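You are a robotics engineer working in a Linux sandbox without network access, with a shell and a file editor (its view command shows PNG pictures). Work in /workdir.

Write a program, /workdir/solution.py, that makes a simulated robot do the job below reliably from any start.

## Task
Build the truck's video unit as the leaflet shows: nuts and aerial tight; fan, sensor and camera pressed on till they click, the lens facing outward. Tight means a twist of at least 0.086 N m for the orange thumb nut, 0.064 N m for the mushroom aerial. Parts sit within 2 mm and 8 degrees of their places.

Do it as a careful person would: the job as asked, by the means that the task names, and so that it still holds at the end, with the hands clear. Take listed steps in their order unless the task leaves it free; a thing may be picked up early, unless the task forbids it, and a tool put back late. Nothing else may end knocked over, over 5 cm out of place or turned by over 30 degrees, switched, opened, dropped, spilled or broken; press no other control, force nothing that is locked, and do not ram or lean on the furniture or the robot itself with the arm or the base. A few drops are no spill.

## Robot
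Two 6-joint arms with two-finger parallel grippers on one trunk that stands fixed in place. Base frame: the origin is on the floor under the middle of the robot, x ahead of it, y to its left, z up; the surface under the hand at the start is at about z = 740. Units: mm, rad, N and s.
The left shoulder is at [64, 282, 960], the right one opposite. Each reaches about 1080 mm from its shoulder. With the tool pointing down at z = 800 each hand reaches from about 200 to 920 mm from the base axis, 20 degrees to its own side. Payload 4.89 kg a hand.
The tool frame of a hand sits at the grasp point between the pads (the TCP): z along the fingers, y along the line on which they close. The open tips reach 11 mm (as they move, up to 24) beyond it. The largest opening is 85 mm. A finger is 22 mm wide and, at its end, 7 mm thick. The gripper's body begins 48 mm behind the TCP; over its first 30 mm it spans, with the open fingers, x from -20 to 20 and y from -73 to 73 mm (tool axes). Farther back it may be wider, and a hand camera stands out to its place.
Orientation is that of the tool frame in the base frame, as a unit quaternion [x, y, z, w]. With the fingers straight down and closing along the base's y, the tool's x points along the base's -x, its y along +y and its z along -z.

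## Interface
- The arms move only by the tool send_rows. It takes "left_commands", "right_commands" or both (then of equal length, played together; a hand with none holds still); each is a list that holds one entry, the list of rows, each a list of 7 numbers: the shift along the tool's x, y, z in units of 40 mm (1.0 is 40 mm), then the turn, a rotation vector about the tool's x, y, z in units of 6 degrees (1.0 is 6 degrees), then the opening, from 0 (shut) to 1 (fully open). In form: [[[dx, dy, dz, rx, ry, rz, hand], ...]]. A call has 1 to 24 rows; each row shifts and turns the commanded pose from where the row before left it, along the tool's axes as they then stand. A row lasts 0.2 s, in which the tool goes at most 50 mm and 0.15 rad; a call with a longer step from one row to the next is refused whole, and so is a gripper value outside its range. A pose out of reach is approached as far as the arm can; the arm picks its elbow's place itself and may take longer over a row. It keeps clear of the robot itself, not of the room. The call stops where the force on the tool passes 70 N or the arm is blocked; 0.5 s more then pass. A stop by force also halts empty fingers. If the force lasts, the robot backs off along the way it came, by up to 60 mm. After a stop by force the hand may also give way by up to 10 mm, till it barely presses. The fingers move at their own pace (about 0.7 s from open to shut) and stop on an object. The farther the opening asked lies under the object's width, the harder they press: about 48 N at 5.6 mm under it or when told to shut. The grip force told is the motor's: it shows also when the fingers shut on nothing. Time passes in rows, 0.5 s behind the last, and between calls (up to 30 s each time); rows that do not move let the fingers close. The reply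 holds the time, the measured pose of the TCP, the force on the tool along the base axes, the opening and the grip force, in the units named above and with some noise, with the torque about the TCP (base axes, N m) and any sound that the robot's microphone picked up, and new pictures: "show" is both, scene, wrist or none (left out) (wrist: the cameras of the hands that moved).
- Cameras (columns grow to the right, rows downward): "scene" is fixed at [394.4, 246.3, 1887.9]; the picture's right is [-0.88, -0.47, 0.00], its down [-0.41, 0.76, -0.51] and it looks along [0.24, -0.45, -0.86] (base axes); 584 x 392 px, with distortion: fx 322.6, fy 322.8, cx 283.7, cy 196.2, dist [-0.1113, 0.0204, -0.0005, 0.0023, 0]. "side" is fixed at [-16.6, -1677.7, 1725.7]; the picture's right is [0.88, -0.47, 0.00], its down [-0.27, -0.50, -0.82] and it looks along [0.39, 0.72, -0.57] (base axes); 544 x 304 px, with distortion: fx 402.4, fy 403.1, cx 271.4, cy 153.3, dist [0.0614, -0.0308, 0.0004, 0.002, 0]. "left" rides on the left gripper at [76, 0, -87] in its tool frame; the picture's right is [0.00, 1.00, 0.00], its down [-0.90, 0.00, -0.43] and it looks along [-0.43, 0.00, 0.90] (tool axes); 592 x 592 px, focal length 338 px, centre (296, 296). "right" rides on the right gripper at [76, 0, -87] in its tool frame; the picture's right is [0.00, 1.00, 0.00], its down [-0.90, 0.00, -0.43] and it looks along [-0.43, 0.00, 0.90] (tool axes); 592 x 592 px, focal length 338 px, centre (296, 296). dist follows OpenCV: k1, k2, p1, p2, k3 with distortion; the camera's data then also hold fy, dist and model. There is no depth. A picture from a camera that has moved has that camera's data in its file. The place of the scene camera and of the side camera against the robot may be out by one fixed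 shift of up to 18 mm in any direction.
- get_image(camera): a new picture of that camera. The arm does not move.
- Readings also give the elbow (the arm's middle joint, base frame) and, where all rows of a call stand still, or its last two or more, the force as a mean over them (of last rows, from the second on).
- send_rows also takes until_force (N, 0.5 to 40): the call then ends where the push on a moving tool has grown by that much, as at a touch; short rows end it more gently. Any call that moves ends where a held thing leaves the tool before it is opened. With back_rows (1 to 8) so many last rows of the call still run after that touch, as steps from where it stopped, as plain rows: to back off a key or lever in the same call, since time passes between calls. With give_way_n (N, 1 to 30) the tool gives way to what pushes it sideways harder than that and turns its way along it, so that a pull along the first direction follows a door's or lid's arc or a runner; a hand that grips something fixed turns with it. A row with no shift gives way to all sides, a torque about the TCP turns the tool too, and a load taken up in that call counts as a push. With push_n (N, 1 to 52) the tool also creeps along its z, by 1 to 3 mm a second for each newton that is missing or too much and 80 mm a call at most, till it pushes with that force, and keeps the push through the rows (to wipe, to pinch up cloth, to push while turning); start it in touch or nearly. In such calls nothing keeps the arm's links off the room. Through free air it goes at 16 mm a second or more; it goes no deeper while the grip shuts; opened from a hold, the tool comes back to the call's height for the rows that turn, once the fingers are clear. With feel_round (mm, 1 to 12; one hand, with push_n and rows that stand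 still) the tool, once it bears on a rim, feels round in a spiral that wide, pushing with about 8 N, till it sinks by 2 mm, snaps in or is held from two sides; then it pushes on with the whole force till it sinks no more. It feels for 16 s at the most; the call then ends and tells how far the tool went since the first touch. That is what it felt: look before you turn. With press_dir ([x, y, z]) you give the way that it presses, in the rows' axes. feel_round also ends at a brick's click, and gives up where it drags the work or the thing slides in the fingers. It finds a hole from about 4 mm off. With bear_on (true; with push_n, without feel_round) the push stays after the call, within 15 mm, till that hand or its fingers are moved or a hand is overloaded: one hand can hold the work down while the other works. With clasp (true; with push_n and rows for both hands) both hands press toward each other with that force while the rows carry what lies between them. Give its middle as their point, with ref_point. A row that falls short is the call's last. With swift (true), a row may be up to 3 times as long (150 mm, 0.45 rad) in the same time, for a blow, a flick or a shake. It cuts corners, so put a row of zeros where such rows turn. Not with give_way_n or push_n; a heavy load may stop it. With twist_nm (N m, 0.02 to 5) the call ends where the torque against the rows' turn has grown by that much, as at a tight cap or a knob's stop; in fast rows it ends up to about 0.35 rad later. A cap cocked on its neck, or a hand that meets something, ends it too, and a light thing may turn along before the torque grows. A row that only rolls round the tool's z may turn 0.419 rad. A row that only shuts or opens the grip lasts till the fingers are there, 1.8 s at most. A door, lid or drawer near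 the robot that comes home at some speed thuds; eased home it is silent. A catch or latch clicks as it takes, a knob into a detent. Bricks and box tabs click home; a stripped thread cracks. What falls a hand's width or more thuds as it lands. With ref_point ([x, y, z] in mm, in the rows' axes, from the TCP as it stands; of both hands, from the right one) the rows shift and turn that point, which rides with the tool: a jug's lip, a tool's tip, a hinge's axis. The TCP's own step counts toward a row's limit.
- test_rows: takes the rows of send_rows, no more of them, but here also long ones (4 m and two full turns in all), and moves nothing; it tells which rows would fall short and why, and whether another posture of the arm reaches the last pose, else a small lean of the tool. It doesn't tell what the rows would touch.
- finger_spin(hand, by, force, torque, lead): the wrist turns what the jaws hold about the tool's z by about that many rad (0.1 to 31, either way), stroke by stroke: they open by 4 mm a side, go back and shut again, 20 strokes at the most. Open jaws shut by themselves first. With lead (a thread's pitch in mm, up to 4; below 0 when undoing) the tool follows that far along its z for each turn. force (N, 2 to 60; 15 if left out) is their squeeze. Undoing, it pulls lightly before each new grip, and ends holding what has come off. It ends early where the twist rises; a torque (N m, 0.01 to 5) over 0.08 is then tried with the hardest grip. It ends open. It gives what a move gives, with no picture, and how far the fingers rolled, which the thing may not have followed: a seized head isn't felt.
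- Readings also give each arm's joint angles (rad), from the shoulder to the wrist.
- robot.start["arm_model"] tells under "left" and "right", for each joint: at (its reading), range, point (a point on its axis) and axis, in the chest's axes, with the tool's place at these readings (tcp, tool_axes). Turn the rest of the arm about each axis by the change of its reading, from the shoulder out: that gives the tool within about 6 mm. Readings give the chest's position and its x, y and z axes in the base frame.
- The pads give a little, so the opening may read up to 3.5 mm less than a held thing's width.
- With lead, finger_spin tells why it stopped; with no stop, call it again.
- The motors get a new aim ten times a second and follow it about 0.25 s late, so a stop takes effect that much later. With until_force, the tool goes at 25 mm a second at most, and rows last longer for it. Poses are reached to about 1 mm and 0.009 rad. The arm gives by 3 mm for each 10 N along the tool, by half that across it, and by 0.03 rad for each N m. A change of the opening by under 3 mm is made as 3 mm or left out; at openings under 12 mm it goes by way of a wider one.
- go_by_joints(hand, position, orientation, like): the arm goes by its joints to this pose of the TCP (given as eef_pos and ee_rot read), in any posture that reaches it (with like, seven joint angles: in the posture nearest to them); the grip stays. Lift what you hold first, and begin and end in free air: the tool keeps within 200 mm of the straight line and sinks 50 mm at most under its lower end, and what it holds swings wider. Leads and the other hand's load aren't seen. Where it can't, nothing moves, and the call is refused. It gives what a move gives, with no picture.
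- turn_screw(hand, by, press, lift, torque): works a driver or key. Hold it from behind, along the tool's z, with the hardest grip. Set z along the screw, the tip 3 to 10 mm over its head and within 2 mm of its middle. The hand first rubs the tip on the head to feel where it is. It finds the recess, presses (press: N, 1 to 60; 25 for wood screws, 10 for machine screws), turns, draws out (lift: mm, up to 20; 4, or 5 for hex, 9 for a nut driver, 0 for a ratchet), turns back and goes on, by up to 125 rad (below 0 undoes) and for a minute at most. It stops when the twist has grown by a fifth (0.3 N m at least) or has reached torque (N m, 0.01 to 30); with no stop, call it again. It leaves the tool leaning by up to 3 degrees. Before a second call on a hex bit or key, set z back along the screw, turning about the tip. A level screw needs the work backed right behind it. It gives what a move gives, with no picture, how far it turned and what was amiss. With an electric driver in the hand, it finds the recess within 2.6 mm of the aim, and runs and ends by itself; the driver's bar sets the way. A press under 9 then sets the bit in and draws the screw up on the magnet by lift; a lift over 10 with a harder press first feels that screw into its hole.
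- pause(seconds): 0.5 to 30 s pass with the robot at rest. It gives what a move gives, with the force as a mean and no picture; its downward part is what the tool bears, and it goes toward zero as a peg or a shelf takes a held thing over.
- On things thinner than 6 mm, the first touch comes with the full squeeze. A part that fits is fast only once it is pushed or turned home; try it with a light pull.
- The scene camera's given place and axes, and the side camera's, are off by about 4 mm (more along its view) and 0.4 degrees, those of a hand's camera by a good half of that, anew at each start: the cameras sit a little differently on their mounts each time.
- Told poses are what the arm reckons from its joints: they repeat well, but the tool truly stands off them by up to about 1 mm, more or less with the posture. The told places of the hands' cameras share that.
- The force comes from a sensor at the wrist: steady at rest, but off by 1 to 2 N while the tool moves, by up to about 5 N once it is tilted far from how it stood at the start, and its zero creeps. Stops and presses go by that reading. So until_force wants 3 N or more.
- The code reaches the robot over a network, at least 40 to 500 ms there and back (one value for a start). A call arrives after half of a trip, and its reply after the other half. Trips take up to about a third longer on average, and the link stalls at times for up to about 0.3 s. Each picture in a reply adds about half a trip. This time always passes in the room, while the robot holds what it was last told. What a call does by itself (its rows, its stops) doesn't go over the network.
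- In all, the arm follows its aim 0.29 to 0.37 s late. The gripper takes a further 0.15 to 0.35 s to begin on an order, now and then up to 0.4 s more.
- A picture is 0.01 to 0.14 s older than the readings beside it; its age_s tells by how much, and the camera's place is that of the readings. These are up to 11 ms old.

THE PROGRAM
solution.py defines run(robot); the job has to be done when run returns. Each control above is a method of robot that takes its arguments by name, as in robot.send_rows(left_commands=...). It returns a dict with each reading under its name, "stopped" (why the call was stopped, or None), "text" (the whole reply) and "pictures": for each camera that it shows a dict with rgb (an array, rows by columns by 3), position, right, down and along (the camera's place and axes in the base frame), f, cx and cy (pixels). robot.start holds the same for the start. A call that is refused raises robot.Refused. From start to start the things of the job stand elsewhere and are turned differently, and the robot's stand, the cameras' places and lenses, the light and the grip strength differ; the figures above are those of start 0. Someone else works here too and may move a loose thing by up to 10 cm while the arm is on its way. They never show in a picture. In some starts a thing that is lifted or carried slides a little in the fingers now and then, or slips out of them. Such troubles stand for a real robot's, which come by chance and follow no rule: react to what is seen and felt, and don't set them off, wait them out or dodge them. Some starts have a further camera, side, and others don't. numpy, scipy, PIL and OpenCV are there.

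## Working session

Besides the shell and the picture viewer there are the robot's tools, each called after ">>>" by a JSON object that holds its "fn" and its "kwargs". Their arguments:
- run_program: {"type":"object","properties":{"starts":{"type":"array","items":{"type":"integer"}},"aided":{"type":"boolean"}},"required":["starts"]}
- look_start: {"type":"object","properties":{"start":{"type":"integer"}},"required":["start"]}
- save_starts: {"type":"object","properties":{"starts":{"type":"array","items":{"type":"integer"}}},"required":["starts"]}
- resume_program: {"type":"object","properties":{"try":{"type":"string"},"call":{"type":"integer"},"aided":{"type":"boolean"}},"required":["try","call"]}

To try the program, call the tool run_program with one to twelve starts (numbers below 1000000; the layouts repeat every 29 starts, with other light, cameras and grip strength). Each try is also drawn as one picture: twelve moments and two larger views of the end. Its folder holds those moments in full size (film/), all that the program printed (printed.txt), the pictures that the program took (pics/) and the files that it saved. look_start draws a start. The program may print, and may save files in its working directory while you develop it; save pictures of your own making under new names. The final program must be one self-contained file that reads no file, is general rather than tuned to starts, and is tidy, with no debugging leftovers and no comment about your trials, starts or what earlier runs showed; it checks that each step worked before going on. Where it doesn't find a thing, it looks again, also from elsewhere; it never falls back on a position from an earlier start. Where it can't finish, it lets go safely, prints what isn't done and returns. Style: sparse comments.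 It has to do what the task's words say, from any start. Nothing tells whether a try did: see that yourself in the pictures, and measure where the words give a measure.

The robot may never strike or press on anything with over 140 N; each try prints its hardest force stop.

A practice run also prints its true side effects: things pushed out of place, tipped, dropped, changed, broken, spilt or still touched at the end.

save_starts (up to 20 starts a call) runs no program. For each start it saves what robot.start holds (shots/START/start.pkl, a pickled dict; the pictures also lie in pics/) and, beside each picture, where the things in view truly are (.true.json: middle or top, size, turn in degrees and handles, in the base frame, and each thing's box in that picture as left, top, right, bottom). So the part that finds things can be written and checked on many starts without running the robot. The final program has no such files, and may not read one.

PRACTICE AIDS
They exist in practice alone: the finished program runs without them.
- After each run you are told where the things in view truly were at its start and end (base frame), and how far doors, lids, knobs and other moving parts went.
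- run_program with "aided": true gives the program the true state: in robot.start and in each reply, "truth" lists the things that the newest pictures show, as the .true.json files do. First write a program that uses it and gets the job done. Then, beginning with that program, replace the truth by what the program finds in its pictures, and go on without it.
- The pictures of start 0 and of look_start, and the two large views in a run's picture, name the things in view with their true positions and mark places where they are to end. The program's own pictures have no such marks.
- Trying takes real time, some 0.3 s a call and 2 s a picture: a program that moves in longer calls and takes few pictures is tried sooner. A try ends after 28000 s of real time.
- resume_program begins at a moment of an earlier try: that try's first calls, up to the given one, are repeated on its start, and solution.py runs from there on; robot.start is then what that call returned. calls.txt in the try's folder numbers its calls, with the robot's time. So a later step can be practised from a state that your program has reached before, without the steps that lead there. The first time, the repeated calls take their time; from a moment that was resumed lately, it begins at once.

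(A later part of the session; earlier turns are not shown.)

```bash
cd /workdir && ls && wc -l p?_*.py
```

```text
bak
build.sh
c1.py
c2.py
c3.py
c4.py
c5.py
c6.py
c7.py
cal.pkl
cams.py
cm.py
cm2.py
collect.py
core.py
crop.py
cv1.py
dev.py
ds.py
dv.py
ed.py
f1.py
h1.py
lg.sh
lib0.py
mont.py
n1.py
n2.py
o1.py
old
p1_vision.py
p2_arm.py
p3_job.py
pics
rp.py
runs
s1.py
shots
solution.py
start0
summ.py
t.py
t2.py
t3.py
t4.py
t5.py
t6.py
t7.py
t8.py
tk.py
tr.sh
v
vis0.py
x_torque.py
  612 p1_vision.py
  332 p2_arm.py
  619 p3_job.py
 1563 total
```

```bash
cd /workdir && cat p3_job.py | sed -n 1,520p
```

```text
# ---------------------------------------------------------------- the job

# where a part goes on the mount, and the heights of its underside: when home, when it first bears, surely on its pins, and on top of them
Step = namedtuple('Step', 'kind x y seat bears inside entry')
STEPS = ([Step('grommet', x, y, 0, 0, h - 3, h) for x, y, h in PINS[:4]] + [Step('green board', 0, 0, 10, 10, 30, 40)]
         + [Step('standoff', x, y, 12, 12, h - 3, h) for x, y, h in PINS[:4]] + [Step('purple board', 0, 0, 26, 26, 30, 40)]
         + [Step('nut', x, y, 28, 31, 36, 40) for x, y, _ in PINS[:2]]
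         + [Step('fan', 0, 0, 38.5, 40.3, 43, 46), Step('camera', -58, 0, 0, 1.3, 5, 8), Step('sensor', 58, -17, 0, 2, 5, 7.5),
            Step('aerial', *JACK, 4, 7, 11, 12)])
TIGHT = {'nut': .086, 'aerial': .064}
TIGHT_MARGIN = {'nut': 1.75, 'aerial': 1.5}
CLICKS = ('fan', 'camera', 'sensor')
SLANT = 40  # the hand's lean when it takes a lying part that is to be stood up
SLANT_TIP = {'grommet': -1, 'standoff': 0, 'nut': 8, 'aerial': 51}  # where along that part the finger tips go
SPIN_TIP = {'nut': 43, 'aerial': 58}  # the finger tips' height over the plate when they turn a part


class Job:
    def __init__(self, robot):
        self.robot = robot
        self.arms = {side: Arm(robot, side) for side in ('left', 'right')}
        self.arm = self.mount = self.clutter = self.held = self.grasp = self.lost_at = self.cramped_at = None
        self.plate_z, self.loose, self.placed, self.failed = {}, [], [], []
        self.searches = self.retries = 0
        self.chance = np.random.default_rng(0)

    # ---- moving about

    def park(self, arm):
        arm.move(Pose(arm.aim.R, np.r_[arm.aim.t[:2], max(arm.aim.t[2], 900)]))
        arm.move(Pose(DOWN, [430, 430 * arm.sign, 1050]))

    def use(self, side):
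        arm = self.arms[side]
        if arm is not self.arm:
            self.park(self.arms['left' if side == 'right' else 'right'])
            self.arm = arm
            if side in self.plate_z:
                self.mount.t[2] = self.plate_z[side]
        return arm

    def aloft(self, tool):
        """The pose, raised until hand and load pass over the whole unit."""
        points = np.vstack([hand_points(0, 85)] + (self.held.hulls() if self.held else []))
        ceiling = self.mount.t[2] + max([56] + [p.highest() + 9 for p in self.placed])
        return tool.shifted(EZ * max(ceiling - tool(points)[:, 2].min(), 0))

    def travel(self, target, opening=None):
        """Up, across, and to a halt at or above the target."""
        arm, start, end = self.arm, self.aloft(self.arm.aim), self.aloft(target)
        hand = np.vstack([hand_points(w, w) for w in np.linspace(arm.grip, opening or arm.grip, 3)])
        lift = max(self.clutter.lift(start(hand) * (1 - s) + end(hand) * s) for s in np.linspace(0, 1, 16))
        if start.t[2] + lift > arm.aim.t[2] + 3:
            arm.move(start.shifted(EZ * lift), pace=25)
        arm.move(end.shifted(EZ * lift), opening)

    def look_from(self, tool):
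        self.travel(self.arm.within_reach(self.aloft(tool)), None if self.held else 85)
        return self.arm.look()

    def facing(self, tool, point, slope):
        """The pose, aloft and shifted so that the camera sees the point at that slope to the fingers' direction."""
        tool = self.aloft(tool)
        sight = tool.R @ [-slope, 0, 1]
        return tool.shifted(point - tool(LENS) - sight * (point[2] - tool(LENS)[2]) / sight[2])

    def whim(self):
        """A little chance in the choices, so that a failed one isn't simply repeated."""
        return 2 * self.retries * self.chance.random()

    # ---- what is known of the place

    def mounted(self):
        return [self.mount(h) for h in FITTINGS + [h for p in self.placed for h in p.hulls()]]

    def things(self, without=None):
        return [self.mount(h) for h in FIXTURE] + self.mounted() + [h for p in self.loose if p is not without for h in p.hulls()]

    def room(self, without=None):
        return Room(self.mount, self.things(without), self.clutter)

    def above(self, spot, size, margin=0):
        return (abs(self.mount.inv()(spot)[:2]) < size[:2] / 2 + margin).all()

    def in_bounds(self, spot):
        x, y, _ = spot - self.mount.t
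        return -320 < x < 250 and abs(y) < 400

    def credible(self, part, views):
        """Among the leaflet's prints and the other things round the board, only what two views agree on counts."""
        x, y, _ = part.middle - self.mount.t
        return (x < 170 and abs(y) < 290) or sum(colour_match(part.kind, part.pose, [v]) > .3 for v in views) > 1

    def kinds_left(self):
        return [kind for kind in CLUES if any(step.kind == kind for step in STEPS[len(self.placed):])]

    def note(self, parts, views):
        noted = []
        for part in [p for p in parts if self.credible(p, views)]:
            near = best_views(views, part.middle) or views
            level = self.mount.t[2] - sum(size[2] for size in (PLATE, BOARD) if not self.above(part.middle, size))
            part = lay_flat(part, near, level)
            if 'board' in part.kind:
                square_up(part, near)
            noted.append(part)
        kept = [p for p in self.loose if p.kind in self.kinds_left()
                and not any(p.overlaps(q) or p.kind == q.kind and np.linalg.norm(p.middle - q.middle) < 20 for q in noted)]
        noted = [p for p in noted if not any(p.overlaps(q) for q in kept)]
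        self.loose = noted + kept
        board, *known = self.things()
        for view in views:
            self.clutter.carve(view, board, known)
        return noted

    # ---- looking

    def locate_mount(self):
        arm = self.use('right')
        for x, y in ((620, -20), (520, 60), (720, 60), (620, -200), (600, 200)):
            arm.move(arm.within_reach(Pose(DOWN, [x, y, 1060])), 85)
            self.mount = find_mount(arm.look())
            if self.mount:
                self.clutter = Clutter(self.mount.t)
                return
        raise Trouble('the mount was not found')

    def get_bearings(self, side):
        arm = self.use(side)
        views = []
        for R in (about(EZ, -75), about(EY, -22), np.eye(3), about(EX, -22 * arm.sign), about(EZ, 75)):
            R = R @ DOWN
            views.append(self.look_from(Pose(R, self.mount.t - R @ (LENS + 190 * unit(np.array([-.26, 0, .97]))))))
        learn_wood(arm.eye, self.mount, views)
        self.mount = calibrate(arm.eye, self.mount, views)
        self.plate_z[side] = self.mount.t[2]
        self.survey([(-60, 60 * arm.sign), (-60, 200 * arm.sign), (70, 200 * arm.sign), (70, 60 * arm.sign)], views[2:3])

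    def survey(self, places, views=(), yaw=0):
        """Looks down from these places round the mount and notes the loose parts."""
        views = list(views) + [self.look_from(Pose(about(EZ, yaw) @ DOWN, self.mount.t + [x, y, 140])) for x, y in places]
        self.note(find_parts(views, self.in_bounds, self.mounted(), self.kinds_left()), views)

    def close_views(self, spot):
        """Two views of a spot, from a side where the arm reaches and nothing stands in the way."""
        arm, options = self.arm, []
        over = np.r_[spot[:2], self.mount.t[2] + 95 + 25 * self.above(spot, PLATE, 20)]
        for rank, yaw in enumerate(np.array([0, 45, -45, 90, -90, 135]) * arm.sign):
            R = about(EZ, -yaw) @ DOWN
            poses = [Pose(R, over - R @ [x, y, 0]) for x, y in ((68, 0), (0, 30 * arm.sign))]
            back = max(past_leaflet(p(hand_points(85, 85)), self.mount) for p in poses)
            poses = [p.shifted(-EX * back) for p in poses]
            screened = self.clutter.lift(np.vstack([np.linspace(spot, p(LENS), 21)[3:] for p in poses]))
            options.append((rank + back / 12 + screened / 8 + 20 * any(arm.solve(p) is None for p in poses) + 2 * self.whim(), rank, poses))
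        return [self.look_from(p) for p in min(options)[2]]

    def inspect(self, spot, kind):
        """Looks closely at a spot; returns the parts of that kind that are seen."""
        views = self.close_views(spot)
        found = find_parts(views, lambda s: self.in_bounds(s) and apart(s, spot) < 130, self.mounted(), self.kinds_left())
        for part in [p for p in self.loose if apart(p.middle, spot) < 45]:
            self.loose.remove(part)
            again = fit_best(part.kind, [part.pose], views)
            if again.score > .28 and not any(again.overlaps(p) for p in found):
                found.append(again)
        if self.above(spot, PLATE, 0 if any(p.kind == kind for p in found) else 30):
            found = distinct(found + self.fallen_on_mount(views, kind, [p for p in found + self.loose if p.kind != kind]))
        return [p for p in self.note(found, views) if p.kind == kind]

    def fallen_on_mount(self, views, kind, others):
        alike = [p.within(self.mount) for p in self.placed if CLUES[p.kind][0] == CLUES[kind][0]]
        known = [self.mount(FITTINGS[-1])] + [h for p in alike + others for h in p.hulls()]
        found = find_parts(views, lambda s: self.above(s, PLATE, 30), known, [kind], self.mount.t[2] + np.array([0, 12, 26, 38]))
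        return [p for p in found if p.score > .25 and all(apart(p.middle, self.mount([x, y, 0])) > 4 for x, y in STUDS)]

    def missing(self, kind):
        return sum(p.kind == kind for p in self.loose + self.placed) < sum(step.kind == kind for step in STEPS)

    def search(self, kind):
        """Looks where a part was last lost, or else over all the work, from new places each time."""
        if self.lost_at is not None:
            spot, self.lost_at = self.lost_at, None
            x, y, _ = spot - self.mount.t
            self.survey([(min(x + dx, 130), y + dy) for dx, dy in ((-10, -45), (70, 45))])
            if self.above(spot, PLATE, 70) and self.missing(kind):
                self.inspect(self.mount.t, kind)
            return
        self.searches += 1
        shift, yaw = [(0, 0), (-45, 30), (25, -30), (-100, 0)][self.searches // 2 % 4]
        arm = self.use(self.arm.side if self.searches % 2 else 'left' if self.arm.side == 'right' else 'right')
        self.survey([(x + shift, y * arm.sign) for x, y in ((-70, 20), (-70, 170), (-70, 300), (60, 300), (60, 170), (60, 20))], yaw=yaw)
        if self.missing(kind):
            self.inspect(self.mount([40 * (-1) ** self.searches, 0, 0]), kind)

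    def locate(self, kind):
        """A loose part of that kind, just seen from close by."""
        def bother(part):
            far_side = (part.middle[1] > 0) != (self.arm.side == 'left')
            doubt = 10 * max(.35 - part.score, 0) + (not part.flat) + max(part.middle[0] - self.mount.t[0] - 150, 0) / 5
            return far_side + doubt + 3 * len(self.shunned(part)) + 2 * (angle(part.axis, EZ) > 20)

        for _ in range(8):
            known = [p for p in self.loose if p.kind == kind]
            if not known or self.lost_at is not None:
                self.search(kind)
                continue
            part = min(known, key=bother)
            if seen := self.look_again(part):
                return seen
            self.lost_at = part.middle
            self.retries += 1
        raise Trouble(f'no {kind} was found')

    def look_again(self, part):
        """The part as it shows from close by, to the arm that is to take it, or None if it is gone."""
        if abs(part.middle[1]) > 60 and apart(part.middle, self.arm.pivots[0]) > 780:
            self.use('left' if part.middle[1] > 0 else 'right')
        elif len(self.shunned(part)) == 2 and abs(part.middle[1]) < 150:
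            self.use('left' if self.arm.side == 'right' else 'right')
        seen = [p for p in self.inspect(part.middle, part.kind) if apart(p.middle, part.middle) < 35]
        return min(seen, key=lambda p: apart(p.middle, part.middle), default=None)

    def shunned(self, part):
        return [grasp for spot, grasp in self.failed if np.linalg.norm(spot - part.middle) < 12]

    def check_hold(self, view):
        """Measures how the part sits in the hand, and takes it out of the view."""
        tool = view.tool
        held = self.held.within(tool)
        sink = 3 if 'board' in held.kind else .3
        turns = (0, -8, 8) if held.kind in DISCS else ()

        def trial(slid, turned, freedom, merit):
            start = held.pose.turned(about(tool.R[:, 1], turned), held.pose(self.grasp.grip.contact.mean(0))).shifted(tool.R[:, 0] * slid)
            part = fit(held.kind, start, [view], (3, .7, sink), (.01, freedom, 1), tool.R, (7, 5, 3, 2, 2))
            return part.score * merit, part

        _, best = max([trial(0, 0, .01, 1)] + [trial(slid, 0, .01, .85) for slid in (-3.5, 3.5)]
                      + [trial(0, turned, 5, .85) for turned in turns], key=lambda t: t[0])
        if best.score > .12:
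            self.held = best.within(tool.inv())
        view.hidden = view.hidden | view.cover(self.held.within(tool).hulls(), 6)

    def check_mount(self, view, added=()):
        """Measures where the mount stands now; tells whether the view showed it well."""
        seen = max((fit('plate', self.mount, [view], (4, 4, .05), (.01, .01, 3), spans=spans, riders=[*self.placed, *added])
                    for spans in ((5, 3, 2, 2), (12, 8, 5, 3, 2, 2), (24, 16, 10, 6, 3, 2))), key=lambda p: p.score)
        if seen.score > .13:
            self.mount = seen.pose
        return seen.score > .13

    def find_mount_again(self):
        arm = self.arm
        arm.move(self.aloft(arm.aim))
        arm.move(arm.within_reach(Pose(DOWN, self.mount.t + [20, 0, 230])))
        view = arm.look()
        seen = find_mount(view)
        if seen:
            turn = (heading(seen.R[:, 0]) - heading(self.mount.R[:, 0]) + 90) % 180 - 90
            self.mount = Pose(about(EZ, turn) @ self.mount.R, np.r_[seen.t[:2], self.mount.t[2]])
        if not self.check_mount(view):
            raise Trouble('the mount is not where it was')

    # ---- taking and setting down

    def take(self, part):
        arm, room = self.arm, self.room()
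        grasp = plan_grasp(arm, part, self.room(without=part), self.shunned(part))
        self.failed.append((part.middle, grasp))
        if grasp is None:
            self.cramped_at = part.middle
            raise Trouble(f'there is no way to take the {part.kind}')
        hand = grasp.pose(hand_points(grasp.grip.width, grasp.grip.width + SPARE))
        drop = 5 + max(-room.gap(hand, 4), part.highest() - hand[:, 2].min())
        ready = grasp.pose.shifted(way_up(grasp.pose) * drop)
        self.travel(ready, grasp.grip.width + SPARE)
        if grasp.risk > .5 and arm.move(ready, pace=5, until=5):
            raise Trouble(f'the hand met something near the {part.kind}')
        arm.settle(ready, EZ * 24, within=.7)
        self.close_on(part, grasp, drop)
        self.failed.pop()

    def close_on(self, part, grasp, drop):
        arm = self.arm
        if arm.move(arm.aim.shifted(-way_up(grasp.pose) * drop), pace=3, until=4):
            if arm.pose.t[2] > grasp.pose.t[2] + 2.5:
                raise Trouble(f'the fingers met something over the {part.kind}')
            arm.rise(.8)
        arm.jaws(0)
        least = grasp.grip.width if grasp.grip.floor else min(g.width for g in GRIPS[part.kind]) - 1
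        if not least - 3.5 < arm.opening < grasp.grip.width + 1.5:
            raise Trouble(f'the fingers did not get the {part.kind}')
        pose = arm.pose.inv() * part.pose
        middle, closing = pose(grasp.grip.contact.mean(0)), pose.R @ grasp.axis
        self.held = Part(part.kind, pose.turned(swing(closing, EY * np.sign(closing[1])), middle).shifted(-EY * middle[1]))
        self.grasp, arm.holds, self.lost_at = grasp, min(arm.opening, least), None
        self.loose.remove(part)

    def let_go(self):
        self.arm.jaws(self.grasp.grip.width + SPARE)
        self.held = None

    def level_attitude(self, lean):
        """The held part's rotation with its axis as nearly that far from upright as the hand can bring it."""
        axis = self.held.axis
        askew = angle(axis, -EZ)
        across = EY if abs(axis[1]) < .2 else unit(np.cross(axis, EZ))
        lean = np.clip(lean, askew - 52, askew + 55)
        up = min((about(across, a) @ axis for a in (lean, -lean)), key=lambda u: u[2] - .1 * u[0])
        return swing(DOWN @ up, EZ) @ DOWN @ self.held.pose.R

    def free_place(self, attitude, holds):
        """A pose on the open board for the held part in that attitude, with room for the hand in each of the holds."""
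        arm, room, kind, grip = self.arm, self.room(), self.held.kind, self.grasp.grip
        level = room.table + BOARD[2]
        spots = self.mount(box(np.arange(-210, 211, 15), np.arange(-75, 76, 15), [-PLATE[2]]))
        wish = (self.mount.t + [0, 130 * arm.sign, 0] + arm.pose.t) / 2
        spots = spots[np.argsort(np.linalg.norm(spots - wish, axis=1) + [30 * self.whim() for _ in spots])]
        hand = hand_points(grip.width, grip.width + SPARE)
        for radius in (grip.width / 2 + 28, grip.width / 2 + 14):
            disc = np.vstack([ring(r, 0, n=int(r)) for r in np.arange(4, radius, 5)])
            for spot in spots[(abs(room.over(spots[:, None] + disc, 4)) < .5).all(1)]:
                places = []
                for yaw in range(0, 360, 30):
                    part = Part(kind, Pose(about(EZ, yaw) @ attitude, spot))
                    part.pose.t += np.r_[(spot - part.pose(grip.contact.mean(0)))[:2], level - part.lowest()]
                    tools = [part.pose * h.inv() for h in holds]
                    body = np.vstack(part.hulls())
                    points = np.vstack([t(hand) for t in tools] + [body])
                    over = room.over(points, 9)
                    open_board = points[:, 2] - over < level + .5
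                    if (open_board | (over > 8)).all() and abs(room.over(body, 1) - body[:, 2] + level).max() < .5 and room.risk(points) < .5:
                        places.append((angle(tools[0].R[:, 0], arm.pose.R[:, 0]), yaw, part.pose, tools))
                for _, _, pose, tools in sorted(places):
                    if all(arm.solve(t) is not None and arm.solve(self.aloft(t)) is not None for t in tools):
                        return pose
        raise Trouble('there is no free place on the board')

    def set_down(self, place):
        """Lowers the held part till it touches the board, opens, and returns the part as it then rests."""
        arm = self.arm
        self.check_hold(self.look_from(place * self.held.pose.inv()))
        arm.move((place * self.held.pose.inv()).shifted(EZ * 12), pace=25)
        if not arm.lower(20, until=3):
            raise Trouble('the board was not felt')
        part = self.held.within(arm.pose)
        part.pose.t[2] = place.t[2]
        part.score = 1
        self.let_go()
        self.loose.append(part)
        return part

    def put_aside(self):
        """Sets the held part down on the board, turned as near to the way that it is wanted as may be."""
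        held, kind = self.held, self.held.kind
        askew, tilt = angle(held.axis, -EZ), angle(self.arm.pose.R @ held.axis, EZ)
        if kind not in ROUND or kind in SPACERS and askew < 35 and tilt < 50:
            lean, holds = 90 * (askew > 100), [held.pose]
        else:
            lean, holds = resting_tilt(kind), [held.pose, Pose(about(EZ, 180), np.zeros(3)) * held.pose]
        self.set_down(self.free_place(self.level_attitude(lean), holds))

    def shift(self, part):
        if part := self.look_again(part):
            self.take(part)
            self.put_aside()

    def could_roll_off(self, part):
        body, way = part.hulls()[0].mean(0), 12 * unit(np.cross(part.axis, EZ))
        on_board = [self.above(body + s * way, BOARD) for s in (-1, 0, 1)]
        return part.kind in ROUND and abs(part.axis[2]) < .2 and on_board[1] and not all(on_board)

    def tidy(self):
        """Moves the parts that a nudge would roll off the board, and one that has been in the hand's way."""
        spot, self.cramped_at = self.cramped_at, None
        if spot is not None:
            others = [(min(apart(h.mean(0), spot) for h in p.hulls()), i) for i, p in enumerate(self.loose) if apart(p.middle, spot) > 4]
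            if others and min(others)[0] < 65:
                self.shift(self.loose[min(others)[1]])
        for part in [p for p in self.loose if self.could_roll_off(p) and not self.shunned(p)]:
            self.shift(part)

    def slant(self):
        """Lays the part down and takes it again with the hand leaning toward its top, so that it can be stood up."""
        arm, held, grip = self.arm, self.held, self.grasp.grip
        axis, up = about(EY, SLANT) @ EX, about(EY, SLANT) @ -EZ
        rise = 11 * np.sin(np.radians(SLANT)) + 1.2 - grip.width / 2
        hold = Pose(swing(held.axis, axis) @ held.pose.R, EZ * tip_z(grip.width) - axis * SLANT_TIP[held.kind] - up * rise)
        part = self.set_down(self.free_place(self.level_attitude(resting_tilt(held.kind)), [held.pose, hold]))
        part.pose = part.pose.turned(swing(part.axis, unit(part.axis * [1, 1, 0]) + EZ * .06 * (held.kind == 'aerial')), part.middle)
        part.pose.t[2] += self.mount.t[2] - PLATE[2] - part.lowest()
        tool = part.pose * hold.inv()
        arm.rise(3)
        arm.settle(tool.shifted(EZ * 3), EZ * 24, within=.7)
        self.close_on(part, self.grasp._replace(pose=tool), 3)

    def fetch(self, kind):
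        """Ends with a part of that kind in the hand, held so that it can go onto its pin."""
        for _ in range(4):
            part = self.locate(kind)
            self.take(part)
            held, grip, tilt = self.held, self.grasp.grip, angle(part.axis, EZ)
            if kind in SPACERS and (held.axis[0] < 0 if abs(tilt - 90) < 40 else tilt > 90):
                held.pose = held.pose * Pose(DOWN, EZ * HEIGHT[kind])
            tips = held.pose.inv()(hand_points(grip.width, grip.width)[:28])[:, 2].min()
            if kind in ROUND and grip.floor and abs(tilt - 90) < 40:
                if held.axis[0] > 0 and (part.flat or kind != 'nut'):
                    return self.slant()
            elif kind != 'nut' and grip.floor and angle(held.axis, -EZ) < 20 and -1.5 < tips - grip.floor < 3:
                return None
            self.put_aside()
        raise Trouble(f'the {kind} could not be taken the right way up')

    # ---- fitting

    def sighting(self, seat):
        """From where the camera sees the unit with the hand turned as it will be at that seat."""
        tool = self.mount * seat * self.held.pose.inv()
        return self.facing(tool, self.mount([0, 0, 10]), .22 + .0036 * angle(tool.R[:, 2], -EZ))

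    def seat_for(self, step):
        """The held part's pose on the mount (in the mount's frame), and how far short of it the fingers must stop."""
        arm, room, width = self.arm, self.room(), self.grasp.grip.width
        hand, options = hand_points(width, width + SPARE), []
        for yaw in [0] if step.kind == 'camera' else [0, 180] if 'board' in step.kind else range(0, 360, 10):
            seat = Pose(about(EZ, yaw), [step.x, step.y, step.bears])
            tool = self.mount * seat * self.held.pose.inv()
            short = max(.8 - room.gap(tool(hand)), 0)
            points = tool(hand) + EZ * short
            cost = (.6 * short - .3 * min(room.gap(points, 4), 0) + room.risk(points) + 3 * max(-tool.R[0, 2], 0) + self.whim()
                    + .006 * angle(tool.R[:, 0], arm.pose.R[:, 0]) + .01 * np.linalg.norm(self.sighting(seat).t - arm.pose.t)
                    + 30 * ('board' in step.kind and yaw > 0))
            if short < (step.entry - step.bears - 7 if step.kind in SPACERS else 1.5):
                options.append((cost, yaw, seat, short, tool))
        for _, _, seat, short, tool in sorted(options):
            if all(arm.solve(pose) is not None for pose in (tool, self.aloft(tool), self.sighting(seat))):
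                return seat, short
        self.cramped_at = self.mount([step.x, step.y, 0])
        self.put_aside()
        raise Trouble(f'the {step.kind} does not reach its place as it is held')

    def height(self):
        """The height of the held part's underside over the plate."""
        return self.arm.pose(self.held.pose.t)[2] - self.mount.t[2]

    def caught(self, unloaded):
        """Tries the held part with a light pull: one that has caught on its pin lifts the loose mount, and is set back."""
        arm = self.arm
        arm.move(arm.pose.shifted(EZ * 3.5), pace=2)
        heavy = arm.upward_force() < unloaded - .7
        if heavy:
            arm.lower(5, until=5, pace=2)
        return heavy

    def thread_on(self, step):
        """Brings the held part down its pin till it bears; returns its pose on the mount."""
        arm = self.arm
        for _ in range(3):
            seat, short = self.seat_for(step)
            view = self.look_from(self.sighting(seat))
            self.check_hold(view)
            if not self.check_mount(view):
                self.find_mount_again()
            hover = (self.mount * seat * self.held.pose.inv()).shifted(EZ * (step.entry - step.bears + 8))
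            self.travel(hover)
            arm.settle(hover, self.held.pose.t)
            goal, unloaded = step.bears + short, arm.upward_force()
            if not arm.lower(12, until=8, pace=2) and arm.force[2] < unloaded + 3:
                arm.lower(self.height() - goal + (1.5 if short < .5 else 0), until=8, pace=4 if step.kind in SPACERS else 3)
            if self.height() > goal + 2.5:
                arm.push(12, rows=5 + int(self.height() - goal) // 4)
            early = self.height() - step.entry
            if self.height() > step.inside and early < 3:
                arm.push(8, rows=2, feel_round=4)
            if self.height() < step.inside or self.caught(unloaded):
                return seat
            if early > 1.2:  # it hangs lower in the fingers than was thought: shift it along the line of sight
                sight = self.held.middle - LENS
                self.held.pose = self.held.pose.shifted(sight * min(early, 8) / -(arm.pose.R @ sight)[2])
            self.retries += 1
        self.put_aside()
        raise Trouble(f'the {step.kind} did not go onto its pin')

    def confirm(self, step, seat):
        """Looks whether the part that was let go sits on its pin."""
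        arm, place = self.arm, self.mount(seat.t)
        yaws = sorted(range(-90, 91, 45), key=lambda a: angle(about(EZ, a) @ -EX, arm.pose.R[:, 0]))
        for yaw in yaws[:3]:
            view = self.look_from(self.facing(Pose(about(EZ, yaw) @ DOWN, place + EZ * 70), place, .4))
            if not self.check_mount(view, [Part(step.kind, seat)]):
                self.find_mount_again()
            lifts = range(0, int(step.entry - step.bears) - 4, 4) if step.kind in SPACERS else [0]
            if any(self.sits(step.kind, self.mount * seat.shifted(EZ * up), view) for up in lifts):
                self.placed.append(Part(step.kind, seat))
                return
        self.lost_at = place
        raise Trouble(f'the {step.kind} does not sit on its pin')

    def sits(self, kind, pose, view):
        seen = fit(kind, pose, [view], (1, 1, 2), (3, 3, 3), spans=(4, 3, 2))
        top, least = (ring(19, 2), .3) if 'board' in kind else (ring(.37 * GRIPS[kind][0].width, HEIGHT[kind] - 1), .55)
        shown = view.share('white' if kind == 'camera' else CLUES[kind][0], seen.pose(top), glare=240) > least
        return shown and seen.score > {'standoff': 0, 'nut': .1}.get(kind, .18) and np.linalg.norm(seen.pose.t - pose.t) < 3.5

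    def come_down_on(self, step, tips, opening, roll=0):
        """Takes the empty hand to above a mounted part, with its wrist near that roll; returns the pose with the tips at that height."""
        arm = self.arm
        poses = [Pose(about(EZ, yaw) @ DOWN, self.mount([step.x, step.y, tips + tip_z(opening)])) for yaw in range(0, 360, 15)]
        rolls = [(abs(arm.spin * q[5] - roll), i) for i, p in enumerate(poses) if (q := arm.solve(p)) is not None]
        if not rolls:
            raise Trouble(f'the {step.kind} is out of reach')
        self.travel(poses[min(rolls)[1]], opening)
        return poses[min(rolls)[1]]

    def tighten(self, step):
        arm, width = self.arm, GRIPS[step.kind][0].width
        tool = self.come_down_on(step, SPIN_TIP[step.kind], width + SPARE, roll=-2)
        drop = step.bears + HEIGHT[step.kind] + 4 - SPIN_TIP[step.kind]
        arm.settle(tool.shifted(EZ * drop), EZ * 24)
```

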